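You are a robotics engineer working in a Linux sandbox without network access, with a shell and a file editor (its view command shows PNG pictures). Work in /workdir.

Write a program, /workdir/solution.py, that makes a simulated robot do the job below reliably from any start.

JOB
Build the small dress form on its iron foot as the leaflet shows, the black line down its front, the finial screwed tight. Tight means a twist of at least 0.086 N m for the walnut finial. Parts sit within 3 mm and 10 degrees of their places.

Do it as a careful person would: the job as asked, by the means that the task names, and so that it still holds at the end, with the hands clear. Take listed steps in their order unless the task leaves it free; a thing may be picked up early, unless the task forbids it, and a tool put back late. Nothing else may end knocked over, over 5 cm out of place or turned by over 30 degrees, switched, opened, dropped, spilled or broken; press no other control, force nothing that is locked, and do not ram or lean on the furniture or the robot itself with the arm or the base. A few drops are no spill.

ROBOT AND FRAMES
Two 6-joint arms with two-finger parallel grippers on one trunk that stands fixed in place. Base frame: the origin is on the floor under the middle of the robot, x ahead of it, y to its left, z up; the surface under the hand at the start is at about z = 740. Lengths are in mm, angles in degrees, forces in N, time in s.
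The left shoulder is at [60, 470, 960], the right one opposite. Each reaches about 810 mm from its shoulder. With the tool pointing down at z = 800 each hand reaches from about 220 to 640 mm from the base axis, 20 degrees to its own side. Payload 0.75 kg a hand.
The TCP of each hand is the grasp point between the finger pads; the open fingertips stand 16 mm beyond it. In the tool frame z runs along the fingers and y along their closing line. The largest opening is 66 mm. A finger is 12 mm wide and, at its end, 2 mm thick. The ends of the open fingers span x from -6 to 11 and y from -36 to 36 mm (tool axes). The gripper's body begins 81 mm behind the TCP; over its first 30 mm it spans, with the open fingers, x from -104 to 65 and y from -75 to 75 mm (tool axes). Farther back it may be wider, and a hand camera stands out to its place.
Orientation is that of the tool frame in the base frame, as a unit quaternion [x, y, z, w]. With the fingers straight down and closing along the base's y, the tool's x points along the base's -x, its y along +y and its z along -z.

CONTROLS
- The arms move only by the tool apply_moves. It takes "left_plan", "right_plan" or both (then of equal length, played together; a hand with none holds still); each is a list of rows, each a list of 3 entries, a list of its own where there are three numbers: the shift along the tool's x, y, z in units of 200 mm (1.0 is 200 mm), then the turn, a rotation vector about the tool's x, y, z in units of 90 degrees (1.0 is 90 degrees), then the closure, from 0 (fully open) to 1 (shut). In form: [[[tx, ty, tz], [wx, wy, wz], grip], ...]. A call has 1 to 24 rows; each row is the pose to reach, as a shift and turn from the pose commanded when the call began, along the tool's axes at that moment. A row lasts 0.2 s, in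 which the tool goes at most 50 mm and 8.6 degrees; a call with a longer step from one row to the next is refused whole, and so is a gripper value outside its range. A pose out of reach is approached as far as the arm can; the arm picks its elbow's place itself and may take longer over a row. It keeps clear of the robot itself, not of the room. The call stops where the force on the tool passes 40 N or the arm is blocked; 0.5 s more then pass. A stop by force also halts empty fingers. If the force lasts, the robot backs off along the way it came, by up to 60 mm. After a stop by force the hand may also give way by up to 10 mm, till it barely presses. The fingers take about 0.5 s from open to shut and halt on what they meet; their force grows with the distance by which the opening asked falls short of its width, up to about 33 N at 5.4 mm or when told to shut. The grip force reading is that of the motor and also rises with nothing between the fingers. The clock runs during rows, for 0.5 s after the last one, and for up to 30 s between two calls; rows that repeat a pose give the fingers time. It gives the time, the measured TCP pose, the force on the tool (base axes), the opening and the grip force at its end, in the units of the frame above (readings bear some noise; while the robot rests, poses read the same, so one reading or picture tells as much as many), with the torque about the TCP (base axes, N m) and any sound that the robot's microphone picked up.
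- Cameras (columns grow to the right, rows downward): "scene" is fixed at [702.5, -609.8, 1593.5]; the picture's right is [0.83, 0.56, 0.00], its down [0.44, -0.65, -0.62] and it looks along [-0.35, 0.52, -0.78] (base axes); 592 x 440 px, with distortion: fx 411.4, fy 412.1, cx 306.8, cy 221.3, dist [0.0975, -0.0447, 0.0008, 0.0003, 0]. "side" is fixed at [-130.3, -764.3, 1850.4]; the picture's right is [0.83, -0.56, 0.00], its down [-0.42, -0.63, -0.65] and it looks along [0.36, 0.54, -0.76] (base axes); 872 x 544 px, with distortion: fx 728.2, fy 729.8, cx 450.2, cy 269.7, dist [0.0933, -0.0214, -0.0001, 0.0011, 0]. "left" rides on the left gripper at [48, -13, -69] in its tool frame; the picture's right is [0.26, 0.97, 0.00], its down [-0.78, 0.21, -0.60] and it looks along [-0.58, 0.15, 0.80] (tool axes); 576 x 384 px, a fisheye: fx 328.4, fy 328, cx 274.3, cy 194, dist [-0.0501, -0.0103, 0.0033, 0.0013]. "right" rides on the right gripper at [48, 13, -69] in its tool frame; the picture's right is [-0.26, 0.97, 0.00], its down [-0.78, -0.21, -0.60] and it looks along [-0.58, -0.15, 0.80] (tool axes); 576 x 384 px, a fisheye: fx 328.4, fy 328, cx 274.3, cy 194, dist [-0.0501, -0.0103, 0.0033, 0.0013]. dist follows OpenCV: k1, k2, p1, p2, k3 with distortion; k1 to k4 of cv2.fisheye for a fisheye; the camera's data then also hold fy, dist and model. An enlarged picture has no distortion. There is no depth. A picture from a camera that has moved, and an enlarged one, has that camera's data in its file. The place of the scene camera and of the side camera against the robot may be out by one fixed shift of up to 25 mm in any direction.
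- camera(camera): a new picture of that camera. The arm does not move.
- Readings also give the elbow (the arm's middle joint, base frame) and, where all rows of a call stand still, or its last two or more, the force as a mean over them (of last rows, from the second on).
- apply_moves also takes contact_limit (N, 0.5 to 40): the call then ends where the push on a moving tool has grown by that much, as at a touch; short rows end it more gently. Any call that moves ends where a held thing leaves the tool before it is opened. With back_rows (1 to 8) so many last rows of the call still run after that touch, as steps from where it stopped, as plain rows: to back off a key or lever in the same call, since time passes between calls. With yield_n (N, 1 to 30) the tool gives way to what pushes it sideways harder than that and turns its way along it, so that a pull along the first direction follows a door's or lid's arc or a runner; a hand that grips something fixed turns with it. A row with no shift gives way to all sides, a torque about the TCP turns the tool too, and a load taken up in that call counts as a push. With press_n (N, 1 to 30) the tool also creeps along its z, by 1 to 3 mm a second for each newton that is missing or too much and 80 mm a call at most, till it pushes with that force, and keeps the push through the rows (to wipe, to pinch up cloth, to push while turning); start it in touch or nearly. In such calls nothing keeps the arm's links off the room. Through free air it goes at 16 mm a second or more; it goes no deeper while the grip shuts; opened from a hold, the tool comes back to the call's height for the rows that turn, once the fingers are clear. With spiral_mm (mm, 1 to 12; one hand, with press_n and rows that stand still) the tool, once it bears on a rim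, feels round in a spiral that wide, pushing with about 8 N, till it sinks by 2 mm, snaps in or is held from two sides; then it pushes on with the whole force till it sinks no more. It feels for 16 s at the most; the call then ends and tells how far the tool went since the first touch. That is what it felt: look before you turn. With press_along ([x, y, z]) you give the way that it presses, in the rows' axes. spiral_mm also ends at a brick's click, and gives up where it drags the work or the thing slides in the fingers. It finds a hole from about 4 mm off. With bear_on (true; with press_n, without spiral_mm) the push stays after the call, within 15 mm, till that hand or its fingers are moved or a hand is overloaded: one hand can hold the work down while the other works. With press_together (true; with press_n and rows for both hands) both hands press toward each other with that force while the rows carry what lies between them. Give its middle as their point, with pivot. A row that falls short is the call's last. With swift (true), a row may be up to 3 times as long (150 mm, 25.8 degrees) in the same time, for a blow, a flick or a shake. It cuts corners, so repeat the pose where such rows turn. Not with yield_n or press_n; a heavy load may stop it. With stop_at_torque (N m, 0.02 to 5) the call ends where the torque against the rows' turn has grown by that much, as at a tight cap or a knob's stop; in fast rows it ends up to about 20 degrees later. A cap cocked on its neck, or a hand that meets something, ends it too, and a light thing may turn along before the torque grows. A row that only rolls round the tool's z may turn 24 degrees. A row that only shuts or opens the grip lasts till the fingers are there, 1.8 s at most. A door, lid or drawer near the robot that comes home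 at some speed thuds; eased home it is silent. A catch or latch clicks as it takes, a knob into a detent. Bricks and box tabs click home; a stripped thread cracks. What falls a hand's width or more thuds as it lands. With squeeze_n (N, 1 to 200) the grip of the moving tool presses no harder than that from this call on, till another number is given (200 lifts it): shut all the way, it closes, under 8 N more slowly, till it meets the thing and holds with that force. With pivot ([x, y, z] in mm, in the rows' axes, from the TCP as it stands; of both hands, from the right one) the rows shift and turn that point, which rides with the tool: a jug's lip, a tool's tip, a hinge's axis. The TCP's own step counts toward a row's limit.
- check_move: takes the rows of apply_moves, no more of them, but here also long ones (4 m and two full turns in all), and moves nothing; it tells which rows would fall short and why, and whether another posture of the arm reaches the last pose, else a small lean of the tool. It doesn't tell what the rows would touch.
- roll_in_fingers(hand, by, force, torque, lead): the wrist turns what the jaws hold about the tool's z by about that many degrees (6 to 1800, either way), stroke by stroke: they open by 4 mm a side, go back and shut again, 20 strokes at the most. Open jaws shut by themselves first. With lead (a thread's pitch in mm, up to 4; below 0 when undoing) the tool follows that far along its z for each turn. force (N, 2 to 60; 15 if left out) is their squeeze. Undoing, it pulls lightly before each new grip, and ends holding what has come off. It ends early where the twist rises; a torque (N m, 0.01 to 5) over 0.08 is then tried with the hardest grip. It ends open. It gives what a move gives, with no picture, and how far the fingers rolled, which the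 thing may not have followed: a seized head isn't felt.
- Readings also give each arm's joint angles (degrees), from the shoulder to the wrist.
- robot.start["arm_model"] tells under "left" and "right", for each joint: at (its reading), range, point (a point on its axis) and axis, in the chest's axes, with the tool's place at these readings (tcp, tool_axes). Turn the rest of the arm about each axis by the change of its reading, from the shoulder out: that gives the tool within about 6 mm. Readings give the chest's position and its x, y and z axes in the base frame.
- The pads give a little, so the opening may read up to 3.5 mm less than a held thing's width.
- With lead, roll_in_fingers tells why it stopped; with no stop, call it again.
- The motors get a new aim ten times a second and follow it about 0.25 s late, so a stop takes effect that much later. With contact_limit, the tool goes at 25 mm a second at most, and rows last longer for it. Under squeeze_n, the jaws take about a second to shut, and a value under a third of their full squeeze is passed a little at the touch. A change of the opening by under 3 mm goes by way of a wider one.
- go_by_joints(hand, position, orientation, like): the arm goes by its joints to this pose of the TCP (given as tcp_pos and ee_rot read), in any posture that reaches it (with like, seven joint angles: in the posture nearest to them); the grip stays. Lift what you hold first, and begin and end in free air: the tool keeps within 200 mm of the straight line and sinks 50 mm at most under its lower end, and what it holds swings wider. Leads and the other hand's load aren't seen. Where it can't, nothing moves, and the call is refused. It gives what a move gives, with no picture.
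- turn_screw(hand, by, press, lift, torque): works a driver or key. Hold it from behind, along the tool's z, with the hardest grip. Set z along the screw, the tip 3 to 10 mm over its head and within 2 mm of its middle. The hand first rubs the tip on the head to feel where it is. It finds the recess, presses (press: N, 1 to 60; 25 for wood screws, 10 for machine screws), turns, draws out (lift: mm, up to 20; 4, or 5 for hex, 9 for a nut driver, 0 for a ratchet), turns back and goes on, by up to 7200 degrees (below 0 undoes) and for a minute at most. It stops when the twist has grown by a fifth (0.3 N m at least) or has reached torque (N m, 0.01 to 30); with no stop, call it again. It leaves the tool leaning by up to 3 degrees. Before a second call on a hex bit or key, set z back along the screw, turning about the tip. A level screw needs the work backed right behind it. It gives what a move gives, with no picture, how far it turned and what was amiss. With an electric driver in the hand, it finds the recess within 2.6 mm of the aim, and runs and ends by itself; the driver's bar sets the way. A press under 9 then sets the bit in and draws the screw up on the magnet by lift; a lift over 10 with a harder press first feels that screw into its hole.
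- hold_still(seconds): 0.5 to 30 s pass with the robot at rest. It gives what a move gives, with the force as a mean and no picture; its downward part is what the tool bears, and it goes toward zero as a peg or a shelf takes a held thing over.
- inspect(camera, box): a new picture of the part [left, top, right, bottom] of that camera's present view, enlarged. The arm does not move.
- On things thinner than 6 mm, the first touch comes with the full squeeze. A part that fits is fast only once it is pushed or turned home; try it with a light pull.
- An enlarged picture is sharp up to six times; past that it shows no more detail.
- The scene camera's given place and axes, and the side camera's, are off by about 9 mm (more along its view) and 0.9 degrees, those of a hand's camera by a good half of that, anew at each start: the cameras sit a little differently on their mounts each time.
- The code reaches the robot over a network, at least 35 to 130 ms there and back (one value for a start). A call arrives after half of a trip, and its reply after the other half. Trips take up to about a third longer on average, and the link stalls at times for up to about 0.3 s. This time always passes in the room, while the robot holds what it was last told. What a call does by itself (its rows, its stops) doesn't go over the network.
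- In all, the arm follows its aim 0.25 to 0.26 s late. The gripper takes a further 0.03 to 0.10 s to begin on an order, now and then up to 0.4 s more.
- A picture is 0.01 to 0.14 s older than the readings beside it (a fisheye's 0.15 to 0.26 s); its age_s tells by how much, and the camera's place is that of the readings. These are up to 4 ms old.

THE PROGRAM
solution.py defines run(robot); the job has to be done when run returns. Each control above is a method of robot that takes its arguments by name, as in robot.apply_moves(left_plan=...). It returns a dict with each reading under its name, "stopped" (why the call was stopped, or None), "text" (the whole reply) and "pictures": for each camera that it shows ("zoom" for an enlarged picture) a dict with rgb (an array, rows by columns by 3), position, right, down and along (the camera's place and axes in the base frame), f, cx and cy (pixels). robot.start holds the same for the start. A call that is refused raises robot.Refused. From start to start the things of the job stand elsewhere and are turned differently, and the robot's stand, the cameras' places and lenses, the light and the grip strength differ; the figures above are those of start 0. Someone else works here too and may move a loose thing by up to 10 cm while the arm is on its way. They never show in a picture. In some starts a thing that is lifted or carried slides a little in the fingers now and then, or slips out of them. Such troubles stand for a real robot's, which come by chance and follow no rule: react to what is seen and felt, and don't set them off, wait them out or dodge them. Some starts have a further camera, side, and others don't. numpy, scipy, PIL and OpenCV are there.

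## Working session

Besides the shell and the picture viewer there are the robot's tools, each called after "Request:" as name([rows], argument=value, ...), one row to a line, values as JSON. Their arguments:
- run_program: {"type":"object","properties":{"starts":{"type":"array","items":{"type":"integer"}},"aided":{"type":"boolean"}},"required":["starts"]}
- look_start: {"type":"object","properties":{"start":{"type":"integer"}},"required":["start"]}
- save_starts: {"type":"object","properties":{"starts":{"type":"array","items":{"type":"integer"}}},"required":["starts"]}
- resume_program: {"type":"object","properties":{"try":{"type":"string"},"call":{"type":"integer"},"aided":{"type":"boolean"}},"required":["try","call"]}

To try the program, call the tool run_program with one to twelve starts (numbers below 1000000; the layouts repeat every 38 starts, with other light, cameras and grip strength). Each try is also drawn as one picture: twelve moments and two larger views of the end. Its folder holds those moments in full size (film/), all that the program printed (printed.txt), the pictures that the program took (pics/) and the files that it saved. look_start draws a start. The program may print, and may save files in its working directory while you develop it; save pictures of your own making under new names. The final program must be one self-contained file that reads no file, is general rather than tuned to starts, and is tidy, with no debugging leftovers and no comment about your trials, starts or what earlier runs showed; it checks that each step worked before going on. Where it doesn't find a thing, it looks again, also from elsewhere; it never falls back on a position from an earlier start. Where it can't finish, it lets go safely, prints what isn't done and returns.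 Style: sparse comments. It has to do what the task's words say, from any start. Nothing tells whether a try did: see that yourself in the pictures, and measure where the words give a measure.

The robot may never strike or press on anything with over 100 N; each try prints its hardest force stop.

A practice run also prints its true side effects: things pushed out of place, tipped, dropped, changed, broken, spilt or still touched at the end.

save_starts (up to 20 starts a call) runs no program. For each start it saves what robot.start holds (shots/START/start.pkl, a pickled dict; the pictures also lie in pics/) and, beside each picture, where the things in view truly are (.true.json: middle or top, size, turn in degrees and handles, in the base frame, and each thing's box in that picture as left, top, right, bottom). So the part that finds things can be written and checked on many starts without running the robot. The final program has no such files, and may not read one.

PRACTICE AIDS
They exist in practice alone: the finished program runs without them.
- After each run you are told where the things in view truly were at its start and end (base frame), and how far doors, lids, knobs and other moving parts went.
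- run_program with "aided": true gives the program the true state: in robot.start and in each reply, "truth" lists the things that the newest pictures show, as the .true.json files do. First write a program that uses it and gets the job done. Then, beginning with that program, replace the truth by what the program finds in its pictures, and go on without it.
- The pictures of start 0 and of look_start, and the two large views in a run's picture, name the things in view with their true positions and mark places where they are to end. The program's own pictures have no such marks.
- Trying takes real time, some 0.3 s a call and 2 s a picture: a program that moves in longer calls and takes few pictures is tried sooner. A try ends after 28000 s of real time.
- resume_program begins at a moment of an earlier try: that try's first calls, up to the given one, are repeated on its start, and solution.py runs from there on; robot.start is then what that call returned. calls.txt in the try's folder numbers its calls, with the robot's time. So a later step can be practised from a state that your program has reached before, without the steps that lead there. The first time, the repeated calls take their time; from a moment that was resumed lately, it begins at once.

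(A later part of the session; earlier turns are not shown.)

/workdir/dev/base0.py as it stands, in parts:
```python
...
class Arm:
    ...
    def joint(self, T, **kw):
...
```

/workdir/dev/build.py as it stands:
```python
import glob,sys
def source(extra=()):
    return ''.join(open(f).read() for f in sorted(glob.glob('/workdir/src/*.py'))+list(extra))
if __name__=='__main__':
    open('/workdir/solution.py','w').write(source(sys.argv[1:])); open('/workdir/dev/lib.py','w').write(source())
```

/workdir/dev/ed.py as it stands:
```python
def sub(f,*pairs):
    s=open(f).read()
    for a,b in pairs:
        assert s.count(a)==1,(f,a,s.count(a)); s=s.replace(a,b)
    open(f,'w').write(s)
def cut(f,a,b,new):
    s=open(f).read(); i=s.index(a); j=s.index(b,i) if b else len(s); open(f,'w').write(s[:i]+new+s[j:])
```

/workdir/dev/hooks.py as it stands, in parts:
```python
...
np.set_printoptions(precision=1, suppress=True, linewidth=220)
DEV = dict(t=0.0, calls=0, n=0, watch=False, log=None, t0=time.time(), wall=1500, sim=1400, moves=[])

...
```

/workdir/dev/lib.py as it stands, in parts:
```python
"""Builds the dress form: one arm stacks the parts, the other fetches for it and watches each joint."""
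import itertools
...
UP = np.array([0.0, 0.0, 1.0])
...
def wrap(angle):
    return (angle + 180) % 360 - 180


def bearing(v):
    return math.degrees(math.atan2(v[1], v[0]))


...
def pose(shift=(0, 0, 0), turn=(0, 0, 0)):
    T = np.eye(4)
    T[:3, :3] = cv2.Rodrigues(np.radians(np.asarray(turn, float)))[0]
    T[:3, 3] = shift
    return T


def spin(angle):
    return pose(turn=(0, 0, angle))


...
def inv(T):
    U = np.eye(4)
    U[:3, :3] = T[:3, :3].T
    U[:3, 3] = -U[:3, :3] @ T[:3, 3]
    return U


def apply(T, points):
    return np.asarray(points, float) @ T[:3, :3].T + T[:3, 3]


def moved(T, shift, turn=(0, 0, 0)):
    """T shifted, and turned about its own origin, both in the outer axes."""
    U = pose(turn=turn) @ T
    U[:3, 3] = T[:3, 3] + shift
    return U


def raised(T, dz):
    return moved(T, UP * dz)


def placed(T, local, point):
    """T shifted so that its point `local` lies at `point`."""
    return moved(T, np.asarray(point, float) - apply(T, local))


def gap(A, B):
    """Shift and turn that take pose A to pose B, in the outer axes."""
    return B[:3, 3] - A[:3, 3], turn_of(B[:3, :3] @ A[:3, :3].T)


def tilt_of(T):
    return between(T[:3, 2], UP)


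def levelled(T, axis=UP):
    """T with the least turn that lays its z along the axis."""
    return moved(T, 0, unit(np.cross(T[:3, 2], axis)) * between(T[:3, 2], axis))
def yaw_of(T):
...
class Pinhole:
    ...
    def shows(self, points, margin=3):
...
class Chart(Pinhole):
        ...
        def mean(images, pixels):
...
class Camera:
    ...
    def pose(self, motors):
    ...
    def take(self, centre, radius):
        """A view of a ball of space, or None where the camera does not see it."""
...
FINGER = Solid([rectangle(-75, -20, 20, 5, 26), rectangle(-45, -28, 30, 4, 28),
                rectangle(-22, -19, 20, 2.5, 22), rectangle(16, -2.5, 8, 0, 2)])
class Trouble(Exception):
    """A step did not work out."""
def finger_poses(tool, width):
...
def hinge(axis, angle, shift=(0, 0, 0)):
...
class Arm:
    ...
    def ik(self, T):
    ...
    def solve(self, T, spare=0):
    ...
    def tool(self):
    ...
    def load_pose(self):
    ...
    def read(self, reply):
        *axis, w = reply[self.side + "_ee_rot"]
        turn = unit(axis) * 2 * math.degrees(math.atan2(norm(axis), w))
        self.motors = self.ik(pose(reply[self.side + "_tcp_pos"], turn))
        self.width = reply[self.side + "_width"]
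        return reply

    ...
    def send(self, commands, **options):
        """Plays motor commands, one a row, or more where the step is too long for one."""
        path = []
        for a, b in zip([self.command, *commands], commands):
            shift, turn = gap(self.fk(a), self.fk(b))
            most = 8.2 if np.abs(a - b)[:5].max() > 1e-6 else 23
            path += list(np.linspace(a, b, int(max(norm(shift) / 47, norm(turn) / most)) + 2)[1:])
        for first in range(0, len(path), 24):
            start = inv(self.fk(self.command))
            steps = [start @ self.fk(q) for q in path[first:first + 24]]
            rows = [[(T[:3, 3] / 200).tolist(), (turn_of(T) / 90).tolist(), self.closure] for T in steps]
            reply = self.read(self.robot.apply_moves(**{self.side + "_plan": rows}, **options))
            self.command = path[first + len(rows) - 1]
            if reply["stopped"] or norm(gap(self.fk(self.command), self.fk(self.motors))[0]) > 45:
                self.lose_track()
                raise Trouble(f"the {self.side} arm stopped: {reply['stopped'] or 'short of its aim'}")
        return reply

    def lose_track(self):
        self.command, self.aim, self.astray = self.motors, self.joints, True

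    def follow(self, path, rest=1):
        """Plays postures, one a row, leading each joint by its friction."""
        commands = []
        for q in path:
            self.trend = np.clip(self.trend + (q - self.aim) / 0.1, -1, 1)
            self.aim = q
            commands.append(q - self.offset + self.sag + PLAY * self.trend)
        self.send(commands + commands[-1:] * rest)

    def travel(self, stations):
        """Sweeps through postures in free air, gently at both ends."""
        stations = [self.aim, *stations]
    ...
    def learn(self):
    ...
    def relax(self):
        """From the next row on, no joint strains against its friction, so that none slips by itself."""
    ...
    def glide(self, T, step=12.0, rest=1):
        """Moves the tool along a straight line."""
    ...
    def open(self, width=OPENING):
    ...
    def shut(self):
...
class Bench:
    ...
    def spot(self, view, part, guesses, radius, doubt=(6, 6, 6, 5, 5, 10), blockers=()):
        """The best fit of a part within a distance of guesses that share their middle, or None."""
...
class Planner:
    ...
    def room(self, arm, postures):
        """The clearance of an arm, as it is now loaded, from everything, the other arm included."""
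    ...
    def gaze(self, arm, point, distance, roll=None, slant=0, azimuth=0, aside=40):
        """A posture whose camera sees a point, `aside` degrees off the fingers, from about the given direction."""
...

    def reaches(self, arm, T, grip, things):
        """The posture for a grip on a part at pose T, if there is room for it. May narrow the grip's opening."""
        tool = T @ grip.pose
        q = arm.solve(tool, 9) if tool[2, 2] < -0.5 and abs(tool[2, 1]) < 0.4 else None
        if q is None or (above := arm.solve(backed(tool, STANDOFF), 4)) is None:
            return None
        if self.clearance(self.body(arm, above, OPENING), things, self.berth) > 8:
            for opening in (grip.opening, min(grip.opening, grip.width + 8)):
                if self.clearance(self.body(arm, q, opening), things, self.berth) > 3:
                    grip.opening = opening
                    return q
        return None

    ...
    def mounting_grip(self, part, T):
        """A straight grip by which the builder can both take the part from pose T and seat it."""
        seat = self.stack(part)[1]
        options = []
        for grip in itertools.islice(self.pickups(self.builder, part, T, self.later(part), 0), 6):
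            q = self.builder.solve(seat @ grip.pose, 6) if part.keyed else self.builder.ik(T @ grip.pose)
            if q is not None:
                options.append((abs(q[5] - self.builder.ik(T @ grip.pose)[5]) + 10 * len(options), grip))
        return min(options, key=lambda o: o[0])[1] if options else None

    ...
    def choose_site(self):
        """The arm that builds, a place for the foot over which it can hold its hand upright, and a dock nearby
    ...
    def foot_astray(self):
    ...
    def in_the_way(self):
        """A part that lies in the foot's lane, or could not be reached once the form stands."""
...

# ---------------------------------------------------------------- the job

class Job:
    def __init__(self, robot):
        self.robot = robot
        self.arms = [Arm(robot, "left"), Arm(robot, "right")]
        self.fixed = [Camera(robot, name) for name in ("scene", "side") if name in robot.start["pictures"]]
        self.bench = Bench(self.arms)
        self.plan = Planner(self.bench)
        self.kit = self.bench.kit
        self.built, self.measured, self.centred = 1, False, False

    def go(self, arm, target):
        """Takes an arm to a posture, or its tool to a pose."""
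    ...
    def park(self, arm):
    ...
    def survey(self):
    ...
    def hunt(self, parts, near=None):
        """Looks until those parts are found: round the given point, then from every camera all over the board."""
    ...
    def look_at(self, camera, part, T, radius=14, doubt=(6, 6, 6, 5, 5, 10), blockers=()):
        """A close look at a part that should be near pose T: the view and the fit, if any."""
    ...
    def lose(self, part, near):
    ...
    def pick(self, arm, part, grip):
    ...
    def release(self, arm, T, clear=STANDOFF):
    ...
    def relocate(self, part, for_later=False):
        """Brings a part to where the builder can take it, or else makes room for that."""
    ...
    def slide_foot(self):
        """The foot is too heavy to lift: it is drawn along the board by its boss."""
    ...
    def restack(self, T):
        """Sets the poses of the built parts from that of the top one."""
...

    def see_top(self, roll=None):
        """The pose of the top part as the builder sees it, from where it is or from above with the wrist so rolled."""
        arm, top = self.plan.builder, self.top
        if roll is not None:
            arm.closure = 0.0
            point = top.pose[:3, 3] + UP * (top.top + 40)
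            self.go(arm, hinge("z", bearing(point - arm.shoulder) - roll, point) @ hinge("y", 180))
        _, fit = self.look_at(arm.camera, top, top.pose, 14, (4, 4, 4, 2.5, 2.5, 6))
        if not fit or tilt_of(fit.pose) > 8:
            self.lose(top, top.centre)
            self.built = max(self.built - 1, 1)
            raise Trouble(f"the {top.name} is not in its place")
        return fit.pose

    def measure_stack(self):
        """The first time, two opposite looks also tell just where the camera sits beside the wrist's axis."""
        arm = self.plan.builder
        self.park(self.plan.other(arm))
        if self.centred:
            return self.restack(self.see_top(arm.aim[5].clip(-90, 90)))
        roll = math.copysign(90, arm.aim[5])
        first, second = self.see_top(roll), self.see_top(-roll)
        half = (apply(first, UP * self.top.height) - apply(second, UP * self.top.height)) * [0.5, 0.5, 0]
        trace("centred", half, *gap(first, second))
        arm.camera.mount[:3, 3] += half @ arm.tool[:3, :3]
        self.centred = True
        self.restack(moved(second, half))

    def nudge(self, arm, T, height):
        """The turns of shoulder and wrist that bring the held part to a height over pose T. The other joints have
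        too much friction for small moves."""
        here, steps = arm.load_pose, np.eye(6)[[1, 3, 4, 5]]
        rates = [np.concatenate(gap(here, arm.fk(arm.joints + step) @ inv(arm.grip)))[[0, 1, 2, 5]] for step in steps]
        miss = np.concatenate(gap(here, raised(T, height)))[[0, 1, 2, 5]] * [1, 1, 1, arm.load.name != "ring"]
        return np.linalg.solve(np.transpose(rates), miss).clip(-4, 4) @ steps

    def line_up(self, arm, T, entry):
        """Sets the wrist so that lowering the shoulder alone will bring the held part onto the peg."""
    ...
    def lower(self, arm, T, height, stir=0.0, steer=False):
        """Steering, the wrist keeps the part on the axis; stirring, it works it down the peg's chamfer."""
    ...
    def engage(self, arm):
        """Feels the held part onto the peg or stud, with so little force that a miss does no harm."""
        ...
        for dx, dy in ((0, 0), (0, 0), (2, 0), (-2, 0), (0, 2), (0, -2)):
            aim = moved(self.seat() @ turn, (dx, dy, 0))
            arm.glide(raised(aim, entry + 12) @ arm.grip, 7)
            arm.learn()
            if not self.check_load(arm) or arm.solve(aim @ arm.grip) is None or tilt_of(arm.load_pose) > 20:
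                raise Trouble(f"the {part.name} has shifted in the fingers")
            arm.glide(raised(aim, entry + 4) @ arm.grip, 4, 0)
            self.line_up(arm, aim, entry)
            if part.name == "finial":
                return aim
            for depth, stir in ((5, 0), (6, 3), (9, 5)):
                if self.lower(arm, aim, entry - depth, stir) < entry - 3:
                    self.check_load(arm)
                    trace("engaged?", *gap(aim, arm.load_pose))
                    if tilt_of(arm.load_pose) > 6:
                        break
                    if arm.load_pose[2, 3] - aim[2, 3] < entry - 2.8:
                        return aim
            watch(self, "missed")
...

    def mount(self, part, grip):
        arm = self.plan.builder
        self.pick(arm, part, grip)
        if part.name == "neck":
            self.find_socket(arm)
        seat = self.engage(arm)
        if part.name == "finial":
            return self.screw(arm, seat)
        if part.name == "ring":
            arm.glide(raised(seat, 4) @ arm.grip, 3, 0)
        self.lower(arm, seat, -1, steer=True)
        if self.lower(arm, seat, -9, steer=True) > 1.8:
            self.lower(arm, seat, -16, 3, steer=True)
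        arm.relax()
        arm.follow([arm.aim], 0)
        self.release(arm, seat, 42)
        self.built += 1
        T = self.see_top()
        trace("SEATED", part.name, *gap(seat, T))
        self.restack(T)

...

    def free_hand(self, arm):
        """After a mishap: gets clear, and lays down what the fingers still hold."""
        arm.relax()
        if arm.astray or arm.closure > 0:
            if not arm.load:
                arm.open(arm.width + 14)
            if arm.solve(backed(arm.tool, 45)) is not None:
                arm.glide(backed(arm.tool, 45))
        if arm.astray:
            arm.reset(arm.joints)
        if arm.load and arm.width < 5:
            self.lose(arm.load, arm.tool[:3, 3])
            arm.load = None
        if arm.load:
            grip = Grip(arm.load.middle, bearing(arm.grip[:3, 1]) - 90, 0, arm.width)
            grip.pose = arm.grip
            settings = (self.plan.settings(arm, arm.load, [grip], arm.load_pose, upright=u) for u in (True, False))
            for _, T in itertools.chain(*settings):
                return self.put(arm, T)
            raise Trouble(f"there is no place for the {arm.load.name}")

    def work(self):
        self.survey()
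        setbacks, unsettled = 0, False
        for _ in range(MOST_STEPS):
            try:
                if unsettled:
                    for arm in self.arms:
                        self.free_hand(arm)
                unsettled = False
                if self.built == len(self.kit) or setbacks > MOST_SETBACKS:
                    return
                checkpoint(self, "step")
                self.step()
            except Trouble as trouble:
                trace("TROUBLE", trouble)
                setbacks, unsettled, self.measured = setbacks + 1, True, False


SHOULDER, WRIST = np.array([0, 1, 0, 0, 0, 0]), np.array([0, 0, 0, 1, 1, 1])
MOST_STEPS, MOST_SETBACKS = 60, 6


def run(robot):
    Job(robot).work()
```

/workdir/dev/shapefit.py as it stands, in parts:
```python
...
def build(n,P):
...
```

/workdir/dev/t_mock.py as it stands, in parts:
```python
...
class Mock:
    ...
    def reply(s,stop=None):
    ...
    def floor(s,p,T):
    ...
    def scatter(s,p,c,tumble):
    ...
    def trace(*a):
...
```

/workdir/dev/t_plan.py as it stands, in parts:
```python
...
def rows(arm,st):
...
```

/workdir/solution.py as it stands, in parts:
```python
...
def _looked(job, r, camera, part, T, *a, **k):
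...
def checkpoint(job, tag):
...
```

```bash
cd /workdir; grep -h SEATED runs/008_*/log.txt | awk '{$1="";$2="";$3="";print}' | sort | cut -c1-70 | awk '{printf "%s |", $0; if (NR%3==0) print ""}'; echo; grep -h "lower -9" runs/008_*/log.txt | sed 's/.*\[\(.*\)\] \[.*/\1/' | awk '{printf "%s ", $3}'; echo; cat dev/t_mock.py dev/mock.sh
```

```text
   belly [ 0.2 -0.4 0. ] [ 0.1 -0.4 -0. ] |   belly [ 0.9 -0.2 -0.2] [ 0.2 -0. -0.2] |   belly [-0.6 -0.3 -0. ] [0.3 0.3 0.1] |
   belly [0.2 0.1 0.2] [ 0.1 -0. -0.1] |   belly [1. 0.3 0.2] [0.2 0.2 0.9] |   bust [-0. 0.3 -0.2] [ 0.8 -0. 0.2] |
   bust [-0.3 -0.8 -0.2] [ 0.2 0.1 -0.3] |   bust [-0.4 0.5 -0.2] [ 0.4 -0. 0.1] |   bust [-0.6 -0. -0.3] [-0. 0.4 -0.1] |
   bust [0.2 0.5 0.5] [0.3 0.1 0.3] |   column [-0.3 1.5 1. ] [-0.3 0.4 -0. ] |   column [-0.5 0.3 1.1] [ 0.1 -0.1 0.1] |
   column [-0.6 -0.6 1.4] [0.6 0.2 0.1] |   column [-1.1 0.4 1.4] [ 0.4 1.2 -0.1] |   column [0. 1. 1.4] [ 0.2 0. -0. ] |
   column [0.2 1.7 1.4] [ 1.4 -0.2 -0. ] |   hem [ 0.5 -0.1 0.3] [ 0.3 0.2 -0.1] |   hem [ 0.7 0.4 -0.1] [-0.2 0.1 0.3] |
   hem [-0.1 0.2 0.2] [ 0.3 0.1 -0.1] |   hem [-0.4 0.2 0.2] [-0.1 -0.1 0.1] |   hem [-0.5 0.4 -0. ] [ 0.6 -0.1 -0. ] |
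   hem [-1.2 -0.1 -0.1] [-0.1 0.4 0. ] |   hip [ 0.4 -0.4 -0.5] [ 0.2 -0.3 0.4] |   hip [ 0.6 0.7 -0.6] [ 0.1 0.1 -0.1] |
   hip [-0. 0.2 -0.6] [-0.6 -0.5 0.4] |   hip [-0.1 -0.3 -0. ] [ 0.2 0.4 -0.2] |   hip [-0.1 -0.6 -0.2] [0.1 0. 0.1] |
   hip [-0.6 0.7 -0.4] [-0. -0.5 0.4] |   neck [ 0. 0. -0.4] [0.1 0.3 0.3] |   plate [ 0.1 0.3 -0.5] [-0.1 -0.6 -0.2] |
   plate [ 0.2 0.1 -0.9] [ 0.1 -0.2 0.5] |   plate [ 0.3 -0.3 -0.7] [-0.4 -0.4 -0.1] |   plate [-0. -0. -0.7] [-0.1 0.5 -0.4] |
   plate [-0.1 0.3 -0.7] [ 0.6 -0.1 -0.1] |   plate [-0.6 0.2 -0.6] [-0.3 0.1 -0.1] |   rib [ 0. -0. -0.1] [ 0.3 0.1 -0. ] |
   rib [ 0.6 -0.9 0.6] [ 0.1 0.2 -0.1] |   rib [ 0.8 0.3 -0.4] [ 0. -0.4 0.3] |   rib [-0.2 -0.1 -0.1] [ 0.5 -0.1 -0.1] |
   rib [-0.2 0.6 0.4] [ 0.3 0.1 -0.1] |   ring [-0.1 0.7 0.2] [0.2 0.4 0. ] |   shoulder [ 0.3 0.6 -0.2] [-0.1 -0.4 -0.3] |
   shoulder [ 0.5 -0.4 0.4] [0.1 0.6 0.2] |   waist [ 0. 0.5 -0.2] [ 0.2 0.2 -0.1] |   waist [ 0.5 -0.4 0.3] [0.2 0.1 0.1] |
   waist [ 0.6 -0.2 0.2] [ 0.6 -0.2 -0.1] |   waist [-0.2 -0.2 0. ] [ 0.2 0.1 -0.1] |   waist [0.3 0.2 0. ] [0.2 0. 0.1] |


import sys; sys.path.insert(0,'/workdir/dev')
from t_plan import *
import traceback,types
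V='-v' in sys.argv; SLIP=float(os.environ.get('SLIP',0)); SHUF='-r' in sys.argv
class Mock:
    Refused=KeyError
    def __init__(s,j,rng):
        s.j,s.rng,s.t=j,rng,0; s.T={p:p.pose for p in j.kit}; s.a={a.side:dict(arm=a,q=PARK.copy(),m=PARK.copy(),w=66.,held=None) for a in j.arms}; s.notes=[]; s.turned=0
    def reply(s,stop=None):
        r={'stopped':stop,'text':'','time':s.t}
        for k,a in s.a.items():
            T=a['arm'].fk(a['m'])
            if a['held']: T=raised(T,max(0,s.floor(a['held'][0],T@a['held'][1])))
            v=np.radians(turn_of(T)); r[k+'_tcp_pos']=T[:3,3]; r[k+'_ee_rot']=[*(unit(v)*math.sin(norm(v)/2)),math.cos(norm(v)/2)]; r[k+'_width']=a['w']; r[k+'_wrist_torque']=[0,0,0]
        return r
    def floor(s,p,T):
        k=s.j.kit.index(p); lo=s.j.kit[k-1]
        if k and across(T[:3,3],s.T[lo][:3,3])<6: return s.T[lo][2,3]+lo.height-T[2,3]
        return (749 if s.j.bench.on_board(T[:3,3])>8 else 740)-apply(T,p.corners)[:,2].min()
    def scatter(s,p,c,tumble):
        for _ in range(200):
            x=np.r_[c[:2]+s.rng.uniform(-70,70,2),749]
            if s.j.bench.on_board(x)>25 and all(across(x,T[:3,3])>p.radius+o.half.max()+5 for o,T in s.T.items() if o is not p): break
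        A=p.attitudes(tumble) if tumble else p.attitudes()[:1]; s.T[p]=moved(spin(s.rng.uniform(0,360))@A[s.rng.integers(len(A))],x)
    def apply_moves(s,**k):
        side=[x for x in k if x.endswith('_plan')][0][:-5]; rows=k[side+'_plan']; a=s.a[side]; T0=P=a['arm'].fk(a['q']); assert len(rows)<=24; stop=None
        for t,w,g in rows:
            T=T0@pose(np.array(t)*200,np.array(w)*90); d,r=gap(P,T); assert norm(d)<50 and (norm(r)<8.6 or norm(d)<.01 and norm(r)<24),(d,r); P=T
            q=a['arm'].ik(T); a['m']=a['m'].clip(q-PLAY,q+PLAY)
        while a['held'] and a['held'][0].name!='foot' and 0.1<s.floor(a['held'][0],a['arm'].fk(a['m'])@a['held'][1])<25: a['m']=a['m']-[0,.02,0,0,0,0]
        a['q']=a['arm'].ik(T); T=a['arm'].fk(a['m']); s.t+=.2*len(rows)+.7; want=66*(1-g)
        if a['held']:
            p,G=a['held']; U=T@G; U=placed(levelled(U),UP*25,apply(U,UP*25)*[1,1,0]+UP*774) if p.name=='foot' else U; U=s.T[p]=raised(U,max(0,s.floor(p,U)))
            if want>a['w']: a['held']=None; U=levelled(U) if tilt_of(U)<25 else U; s.T[p]=raised(U,s.floor(p,U)); a['w']=want
            elif s.floor(p,U)<-20 and s.rng.random()<SLIP:
                a['held']=None; a['w']=0; stop='dropped'; s.scatter(p,U[:3,3],s.rng.random()<.6); s.notes.append('drop:%s/%d'%(p.name,tilt_of(s.T[p])))
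            elif s.floor(p,U)<-20 and s.rng.random()<SLIP: a['held']=p,pose(s.rng.normal(0,2,3)*[1,0,1],(0,s.rng.normal(0,6),0))@G
        else:
            if g==1 and a['w']>1:
                for p,U in s.T.items():
                    if p.distance(apply(inv(U)@T,[PAD+[0,0,5]]))[0]<1.5: a['held']=p,inv(T)@U; want=26
            a['w']=want
        return s.reply(stop)
    def go_by_joints(s,hand,position,orientation,like):
        *x,w=orientation; a=s.a[hand]; a['q']=a['arm'].ik(pose(position,unit(np.array(x))*2*math.degrees(math.atan2(norm(np.array(x)),w)))); a['m']=a['q']; return s.reply()
    def roll_in_fingers(s,hand,**k):
        a=s.a[hand]; a['held']=None; a['w']=33; p=s.j.kit[-1]; s.T[p]=raised(s.T[p],s.floor(p,s.T[p])); r=s.reply(); r['text']='tight'; return r
def trial(seed):
    rng=np.random.default_rng(seed); j=world(seed%20)
    if SHUF:
        loose=[p for p in j.kit[1:] if tilt_of(p.pose)<1]
        for grp in ([p for p in loose if p.round],[p for p in loose if not p.round]):
            for p,x in zip(grp,rng.permutation([p.pose[:3,3] for p in grp])): p.pose=pose(x,(0,0,rng.uniform(0,360)))
    m=Mock(j,rng); j.robot=m
    for a in j.arms: a.robot=m; a.reset(PARK); a.camera.take=lambda *a:None
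    def look(camera,part,T,radius=14,*a,**k):
        U=m.T[part]
        if not part.keyed: U=U@spin(-yaw_of(inv(T)@U))
        return None,(types.SimpleNamespace(pose=U,quality=.9,share=1) if norm(gap(T,U)[0])<radius+6 and norm(gap(T,U)[1])<40 else None)
    def hunt(parts,near=None):
        if near is not None: j.hover_view(near)
        for p in parts: p.pose=m.T[p]
    j.look_at,j.hunt,j.survey=look,hunt,lambda:None; j.bench.note=lambda v,p,f:setattr(p,'pose',f.pose)
    def trace(*a):
        if V: print('%.0f'%m.t,*a)
        if a[0]=='TROUBLE' and 'dropped' not in str(a[1]): m.notes.append(str(a[1])[:48])
    lib.trace=trace; lib.watch=lib.checkpoint=lib._looked=lambda *a:None
    if SLIP: p=j.kit[rng.integers(1,13)]; m.scatter(p,p.centre,False)
    try: j.work()
    except Exception: print(traceback.format_exc()[-700:])
    print(seed,'built',j.built,'t %.0f'%m.t,'; '.join(dict.fromkeys(m.notes)),flush=True)
if __name__=='__main__':
  for x in sys.argv[1:]:
    if x[0]!='-': trial(int(x))
#!/bin/bash
# usage: mock.sh first last [flags]
a=$1; b=$2; shift 2; m=$(( (a+b)/2 ))
timeout 550 python3 /workdir/dev/t_mock.py "$@" $(seq $a $m) > /tmp/a.txt 2>&1 &
timeout 550 python3 /workdir/dev/t_mock.py "$@" $(seq $((m+1)) $b) > /tmp/b.txt 2>&1; wait
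cat /tmp/a.txt /tmp/b.txt | cut -c1-260
```

```bash
cd /workdir; cat > /tmp/e.py <<'EOF'
import sys; sys.path.insert(0,'dev')
from ed import *
sub('src/a_geom.py',('one arm stacks the parts, the other fetches for it and watches each joint.','one arm stacks the parts and screws the finial on, the other fetches for it.'))
sub('src/d_arm.py',
('''        self.width = reply[self.side + "_width"]
''','''        self.width, self.twist = reply[self.side + "_width"], reply[self.side + "_wrist_torque"][2]
'''),
('''                self.lose_track()
                raise Trouble(f"the {self.side} arm stopped: {reply['stopped'] or 'short of its aim'}")
        return reply

    def lose_track(self):
        self.command, self.aim, self.astray = self.motors, self.joints, True
''','''                self.command, self.aim, self.astray = self.motors, self.joints, True
                if "torque grew" in (reply["stopped"] or ""):
                    break
                raise Trouble(f"the {self.side} arm stopped: {reply['stopped'] or 'short of its aim'}")
        return reply

    def roll(self, by, pace=22.0, **options):
        """Turns the last joint alone, by `pace` degrees a row."""
        path = np.linspace(self.command, self.command + [0, 0, 0, 0, 0, by], int(abs(by) / pace) + 2)[1:]
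        for stretch in np.array_split(path, int(abs(by) / 155) + 1):
            self.send(stretch, **options)
        self.aim = self.joints
'''))
sub('src/f_plan.py',
('''            q = self.builder.solve(seat @ grip.pose, 6) if part.keyed else self.builder.ik(T @ grip.pose)
            if q is not None:
''','''            if (q := self.builder.solve(seat @ grip.pose, 6)) is not None:
'''),
('''    def reaches(self''','''    def display(self, arm):
        """A posture in which the fingers point toward the other arm, over the board."""
        side = np.sign(arm.shoulder[1])
        for z, x, y, yaw in itertools.product((190, 280, 380), (420, 370, 320), (70, 0, -70), (90, 65)):
            q = arm.solve(hinge("z", -side * yaw, (x, side * y, self.bench.table + z)) @ hinge("y", 90), 5)
            if q is not None and self.room(arm, [q]) > 45:
                return q
        return None

    def reaches(self'''))
f='src/g_job.py'
sub(f,('''        self.built, self.measured, self.centred = 1, False, False
''','''        self.built, self.thread_end = 1, None
        self.measured = self.centred = self.tight = False
'''),
('''[[0, 1, 2, 5]] * [1, 1, 1, arm.load.name != "ring"]''','''[[0, 1, 2, 5]]'''),
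('''            if part.name == "finial":
                return aim
''',''))
cut(f,'    def see_top(','    def nudge(','''    def see_top(self, roll=None):
        """The pose of the top part as the builder sees it, from where it is or from above with the wrist so rolled."""
        arm, top = self.plan.builder, self.top
        if roll is not None:
            arm.closure = 0.0
            point = top.pose[:3, 3] + UP * (top.top + 40)
            self.go(arm, hinge("z", bearing(point - arm.shoulder) - roll, point) @ hinge("y", 180))
        _, fit = self.look_at(arm.camera, top, top.pose, 14, (4, 4, 4, 2.5, 2.5, 6))
        return fit.pose if fit and tilt_of(fit.pose) < 20 else None

    def measure_stack(self):
        """The first time, two opposite looks also tell just where the camera sits beside the wrist's axis."""
        arm, top = self.plan.builder, self.top
        self.park(self.plan.other(arm))
        roll = math.copysign(90, arm.aim[5])
        looks = (T for r in (roll, -roll) if (T := self.see_top(r)) is not None)
        seen = list(itertools.islice(looks, 1 if self.centred else 2))
        if not seen:
            self.lose(top, top.centre)
            self.built = max(self.built - 1, 1)
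            raise Trouble(f"the {top.name} is not in its place")
        half = (apply(seen[0], UP * top.height) - apply(seen[-1], UP * top.height)) * [0.5, 0.5, 0]
        trace("centred", half)
        arm.camera.mount[:3, 3] += half @ arm.tool[:3, :3]
        self.centred |= len(seen) == 2
        self.restack(moved(seen[-1], half))

''')
cut(f,'    def mount(','    def free_hand(','''    def press_home(self, arm, seat):
        if arm.load.name == "ring":
            arm.glide(raised(seat, 4) @ arm.grip, 3, 0)
        self.lower(arm, seat, -1, steer=True)
        height = self.lower(arm, seat, -9, steer=True)
        if height < -6:
            raise Trouble(f"nothing bears the {arm.load.name}")
        if height > 1.8:
            self.lower(arm, seat, -16, 3, steer=True)
        arm.relax()
        arm.follow([arm.aim], 0)

    def mount(self, part, grip):
        arm = self.plan.builder
        if part.name == "finial":
            grip.pose = placed(grip.pose, FINIAL_HOLD, (0, 0, 0))
        for _ in range(3):
            self.pick(arm, part, grip)
            if part.name == "neck":
                self.find_socket(arm)
            seat = self.engage(arm)
            if part.name == "finial":
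                return self.start_thread(arm, seat)
            self.press_home(arm, seat)
            self.built += 1
            self.release(arm, seat, 42)
            T = next((T for roll in (None, 90, -90) if (T := self.see_top(roll)) is not None), None)
            trace("SEATED", part.name, *(gap(seat, T) if T is not None else ["NOT SEEN"]))
            if T is not None and T[2, 3] - seat[2, 3] < 3.2 and tilt_of(T) < 5:
                return self.restack(T)
            self.built -= 1
            part.pose = T
            if T is None:
                self.lose(part, seat[:3, 3])
                break
        raise Trouble(f"the {part.name} did not stay in its place")

    def find_socket(self, arm):
        """Shows the underside of the held neck to the other hand's camera, since only its socket tells its front."""
        other, neck = self.plan.other(arm), arm.load
        self.go(arm, self.plan.display(arm))
        T = arm.load_pose
        facing = wrap(bearing(T[:3, 2]) - bearing(T[:3, 3] - other.shoulder))
        for aside in (0, 25, -25):
            self.go(other, self.plan.gaze(other, T[:3, 3], 200, slant=60, azimuth=facing + aside))
            view = other.camera.take(T[:3, 3], 40)
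            fit = self.bench.spot(view, neck, [T @ spin(yaw) for yaw in range(0, 360, 10)], 15,
                                  blockers=[(FINGER, F, 1.0) for F in finger_poses(arm.tool, arm.width)])
            trace("socket", _looked(self, (view, fit), other.camera, neck, T))
            if fit:
                arm.grip = spin(-yaw_of(inv(T) @ fit.pose)) @ arm.grip
                return self.park(other)
        self.park(other)
        raise Trouble("the neck's socket is not to be seen")

    # ------------------------------------------------------------ screwing

    def start_thread(self, arm, seat):
        self.lower(arm, seat, 3, steer=True)
        arm.relax()
        arm.follow([arm.aim], 0)
        self.built, self.thread_end = self.built + 1, seat[2, 3]
        self.top.pose, arm.load = arm.load_pose, None
        arm.roll(STROKE[1] - arm.command[5])
        self.screw(arm)

    def regrip(self, arm):
        """Takes the finial with the wrist wound back and its axis on the stud's, since the form tips at a light push.
        Tells how far the finial has yet to go."""
        arm.open(46)
        arm.roll(STROKE[0] - arm.command[5])
        T = self.see_top()
        if T is None:
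            raise Trouble("the finial is not between the fingers")
        T = self.top.pose = placed(spin(0), self.top.middle, apply(T, self.top.middle))
        arm.grip = placed(levelled(inv(T) @ arm.tool, -UP), FINIAL_HOLD, (0, 0, 0))
        for _ in range(2):
            if tilt_of(arm.load_pose) > 1.5 or abs(arm.load_pose[2, 3] - T[2, 3]) > 1.5:
                arm.glide(T @ arm.grip, 8)
                arm.learn()
        self.line_up(arm, T, arm.load_pose[2, 3] - T[2, 3])
        arm.shut()
        if arm.width < 20:
            raise Trouble("the fingers missed the finial")
        return T[2, 3] - self.thread_end

    def run_down(self, arm):
        """Turns the finial until it begins to bear. Tells the twist that the wrist's own friction shows."""
        drags = []
        for _ in range(MOST_STROKES):
            pace = 22 if self.regrip(arm) > 1.3 else 5
            for _ in range(3):
                arm.roll(np.ptp(STROKE) / 3, pace, stop_at_torque=0.06)
                trace("twist %.2f" % arm.twist, arm.motors[5], arm.width)
                if arm.astray or len(drags) > 2 and arm.twist > np.median(drags) + 0.08:
                    return np.median(drags) if len(drags) > 2 else 0.04
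                drags.append(arm.twist)
        raise Trouble("the finial's thread does not take")

    def screw(self, arm):
        drag, twists = self.run_down(arm), [0.0] * 3
        while np.mean(twists[-3:]) < 1.45 * TIGHT and len(twists) < 16:
            arm.roll(2.5)
            twists.append(arm.twist - drag)
        trace("twists", np.array(twists) * 100, drag * 100)
        reached = np.convolve(twists, np.ones(3) / 3).max()
        if reached > TIGHT:
            arm.roll(-UNTWIST, 3)
        arm.open(46)
        self.free_hand(arm)
        T = self.see_top()
        if T is None or T[2, 3] - self.thread_end > 2 or reached < 1.2 * TIGHT:
            raise Trouble("the finial is not tight on the ring")
        self.tight = True

    # ------------------------------------------------------------ the whole

    def step(self):
        plan, foot, part = self.plan, self.kit[0], self.kit[min(self.built, len(self.kit) - 1)]
        if self.bench.leaflet.pose is None:
            self.survey()
        for missing in self.bench.missing():
            if missing in (foot, part) or missing.last_seen is not None:
                self.hunt([missing], missing.last_seen)
            if missing.pose is None and missing in (foot, part):
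                raise Trouble(f"the {missing.name} is not to be seen")
            missing.last_seen = None
        if plan.site is None:
            plan.choose_site()
        if self.built == 1 and (blocker := plan.in_the_way()):
            self.relocate(blocker, for_later=True)
        elif plan.foot_astray():
            self.slide_foot()
        elif not self.measured:
            self.measure_stack()
        elif part is self.top:
            self.screw(plan.builder)
        elif grip := plan.mounting_grip(part, part.pose):
            self.mount(part, grip)
        else:
            self.relocate(part)

''')
cut(f,'    def work(',None,'''    def work(self):
        """Takes step after step, recovering from mishaps, and tells the last one."""
        setbacks, unsettled = [], False
        for _ in range(MOST_STEPS):
            try:
                for arm in self.arms * unsettled:
                    self.free_hand(arm)
                unsettled = False
                if self.tight or len(setbacks) > MOST_SETBACKS:
                    for arm in self.arms:
                        self.park(arm)
                    break
                checkpoint(self, "step")
                self.step()
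            except (Trouble, self.robot.Refused) as trouble:
                trace("TROUBLE", trouble)
                setbacks.append(trouble)
                unsettled, self.measured = True, False
        return setbacks[-1] if setbacks else "too many steps"


def run(robot):
    job = Job(robot)
    reason = job.work()
    if job.tight:
        print("The dress form is built and its finial is tight.")
    else:
        left = [f"the {part.name} is not on" for part in job.kit[job.built:]] or ["the finial is not tight"]
        print(f"Not done: {', '.join(left)} ({reason}).")
''')
sub(f,('''# ---------------------------------------------------------------- the job

''','''# ---------------------------------------------------------------- the job

SHOULDER, WRIST = np.array([0, 1, 0, 0, 0, 0]), np.array([0, 0, 0, 1, 1, 1])
FINIAL_HOLD, STROKE, TIGHT = (1.0, 0.0, 22.5), (-160, 130), 0.086
UNTWIST = 32  # Tightening turns every key to the end of its play; this much brings the black line straight again.
MOST_STEPS, MOST_SETBACKS, MOST_STROKES = 80, 12, 12


'''))
open('dev/build.py','w').write('''import glob,sys,re
def source(extra=(),strip=False):
    s=''.join(open(f).read() for f in sorted(glob.glob('/workdir/src/*.py')))
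    if strip: s=re.sub(r'^ *(trace|watch|checkpoint)\\(.*\\n','',s,flags=re.M)
    return s+''.join(open(f).read() for f in extra)
if __name__=='__main__':
    open('/workdir/solution.py','w').write(source(sys.argv[1:],len(sys.argv)==1)); open('/workdir/dev/lib.py','w').write(source())
''')
sub('dev/t_mock.py',("r[k+'_wrist_torque']=[0,0,0]","r[k+'_wrist_torque']=[0,0,.03+np.clip((s.turned-2100)*.004,0,.2)]"),
("        if a['held']:\n            p,G=a['held'];","        if a['held']:\n            p,G=a['held']; s.turned+=(p.name=='finial' and a['arm'].load is None)*rows[-1][1][2]*90;"),
("print(seed,'built',j.built,","print(seed,'built',j.built,j.tight,"))
cut('dev/t_mock.py','    def roll_in_fingers','def trial','')
EOF
python3 /tmp/e.py; python3 dev/build.py; python3 -m py_compile solution.py; time dev/mock.sh 0 19
```

```text
0 built 10 False t 901 the neck's socket is not to be seen
1 built 10 False t 912 the neck's socket is not to be seen
2 built 10 False t 935 the neck's socket is not to be seen
3 built 10 False t 916 the neck's socket is not to be seen
4 built 10 False t 934 the neck's socket is not to be seen
5 built 10 False t 975 the neck's socket is not to be seen
6 built 10 False t 892 the neck's socket is not to be seen
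7 built 10 False t 962 the neck's socket is not to be seen
8 built 10 False t 967 the neck's socket is not to be seen
9 built 10 False t 976 the neck's socket is not to be seen
10 built 10 False t 929 the neck's socket is not to be seen
11 built 10 False t 942 the neck's socket is not to be seen
12 built 10 False t 1023 the neck's socket is not to be seen
13 built 10 False t 964 the neck's socket is not to be seen
14 built 10 False t 920 the neck's socket is not to be seen
15 built 10 False t 964 the neck's socket is not to be seen
16 built 10 False t 920 the neck's socket is not to be seen
17 built 10 False t 981 the neck's socket is not to be seen
18 built 10 False t 966 the neck's socket is not to be seen
19 built 10 False t 979 the neck's socket is not to be seen
real	1m8.472s
user	2m8.877s
sys	0m0.352s
```

```bash
cd /workdir; python3 - <<'EOF'
import sys; sys.path.insert(0,'dev')
from ed import *
sub('dev/t_mock.py',("    def trace(*a):","    j.bench.spot=lambda v,p,*a,**k:types.SimpleNamespace(pose=m.T[p])\n    def trace(*a):"))
EOF
time dev/mock.sh 0 19
```

```text
0 built 12 False t 640 the finial is not between the fingers; the finial is not in its place; no arm can bring the finial within reach
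1 built 12 False t 638 the finial is not between the fingers; the finial is not in its place; no arm can bring the finial within reach
2 built 12 False t 699 the finial is not between the fingers; the finial is not in its place; no arm can bring the finial within reach
3 built 12 False t 666 the finial is not between the fingers; the finial is not in its place; no arm can bring the finial within reach
4 built 12 False t 665 the finial is not between the fingers; the finial is not in its place; no arm can bring the finial within reach
5 built 12 False t 762 the finial is not between the fingers; the finial is not in its place; no arm can bring the finial within reach
6 built 12 False t 663 the finial is not between the fingers; the finial is not in its place; no arm can bring the finial within reach
7 built 12 False t 707 the finial is not between the fingers; the finial is not in its place; no arm can bring the finial within reach
8 built 12 False t 678 the finial is not between the fingers; the finial is not in its place; no arm can bring the finial within reach
9 built 12 False t 698 the finial is not between the fingers; the finial is not in its place; no arm can bring the finial within reach
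10 built 12 False t 650 the finial is not between the fingers; the finial is not in its place; no arm can bring the finial within reach
11 built 12 False t 699 the finial is not between the fingers; the finial is not in its place; no arm can bring the finial within reach
12 built 12 False t 773 the finial is not between the fingers; the finial is not in its place; no arm can bring the finial within reach
13 built 12 False t 667 the finial is not between the fingers; the finial is not in its place; no arm can bring the finial within reach
14 built 12 False t 659 the finial is not between the fingers; the finial is not in its place; no arm can bring the finial within reach
15 built 12 False t 711 the finial is not between the fingers; the finial is not in its place; no arm can bring the finial within reach
16 built 12 False t 712 the finial is not between the fingers; the finial is not in its place; no arm can bring the finial within reach
17 built 12 False t 698 the finial is not between the fingers; the finial is not in its place; no arm can bring the finial within reach
18 built 12 False t 705 the finial is not between the fingers; the finial is not in its place; no arm can bring the finial within reach
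19 built 12 False t 702 the finial is not between the fingers; the finial is not in its place; no arm can bring the finial within reach
real	2m40.675s
user	5m15.055s
sys	0m0.264s
```

```bash
cd /workdir; python3 dev/t_mock.py -v 0 | grep -A22 "SEATED ring" | cut -c1-200
```

```text
450 SEATED ring [-0.03 -0.02 -0.  ] [ 0. -0.  0.]
464 trim [ 0.    0.77 -0.  ] [-0. -0. 14.] [-0.  0. -0.]
465 trim [ 0.    0.08 -0.  ] [-0.56 -0.43 14.  ] [-0.11  0.14 -0.  ]
467 lower 5 0 [0.82 0.64 4.98] [-0.84  1.08 -0.  ]
467 engaged? [0.82 0.64 4.98] [-0.84  1.08 -0.  ]
468 lower 3 0.0 [0.01 0.01 3.  ] [-1.22  1.57 -0.  ]
478 trim [ 0. -0.  0.] [ 0. -0. -0.] [-0. -0.  0.]
483 twist 0.03 -62.9872350233127 26
488 twist 0.03 33.6792909665449 26
492 twist 0.03 130.3458950243864 26
498 trim [1.09 0.29 0.09] [ 0.91 -0.69 -0.  ] [-0. -0.  0.]
498 trim [0.11 0.09 0.09] [ 0.14 -0.03 -0.  ] [0.17 0.2  0.02]
504 twist 0.03 -63.27069308352233 26
509 twist 0.03 33.395972185140366 26
514 twist 0.03 130.06263885168164 26
519 trim [1.04 0.42 0.09] [ 0.99 -0.57 -0.  ] [0.17 0.2  0.  ]
520 trim [0.1  0.04 0.09] [ 0.1  -0.05  0.  ] [0.31 0.43 0.02]
525 twist 0.03 -63.27216680373814 26
530 twist 0.03 33.3944959492016 26
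535 twist 0.03 130.06116261574255 26
540 trim [1.09 0.4  0.09] [ 1.   -0.62  0.  ] [ 0.31  0.43 -0.  ]
541 trim [0.1  0.05 0.09] [ 0.1  -0.05  0.01] [0.45 0.66 0.02]
546 twist 0.03 -63.26856981014731 26
```

```bash
cd /workdir; python3 - <<'EOF'
import sys; sys.path.insert(0,'dev')
from ed import *
sub('dev/t_mock.py',("s.T[p]=raised(U,s.floor(p,U)); a['w']=want","s.T[p]=s.snap(p,raised(U,s.floor(p,U))); a['w']=want"),
("    def scatter(s","    def snap(s,p,T):\n        lo=s.T[s.j.kit[s.j.kit.index(p)-1]]\n        return moved(T,(lo-T)[:3,3]*[1,1,0]) if T[2,3]>760 and tilt_of(T)<5 else T\n    def scatter(s"))
sub('src/g_job.py',("arm.roll(STROKE[1] - arm.command[5])","arm.roll(min(120, 160 - arm.command[5]))"))
EOF
python3 dev/build.py; time dev/mock.sh 0 19
```

```text
0 built 13 True t 624 
1 built 13 True t 643 
2 built 13 True t 678 
3 built 13 True t 651 
4 built 13 True t 665 
5 built 13 True t 747 
6 built 13 True t 649 
7 built 13 True t 693 
8 built 13 True t 682 
9 built 13 True t 683 
10 built 13 True t 630 
11 built 13 True t 683 
12 built 13 True t 759 
13 built 13 True t 653 
14 built 13 True t 644 
15 built 13 True t 692 
16 built 13 True t 689 
17 built 13 True t 704 
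18 built 13 True t 686 
19 built 13 True t 709 
real	0m36.265s
user	1m9.278s
sys	0m0.264s
```

```bash
cd /workdir; sed -i 's/wall=1500, sim=1400/wall=3000, sim=1500/' dev/hooks.py; python3 dev/build.py dev/hooks.py
```

```text
(no output)
```

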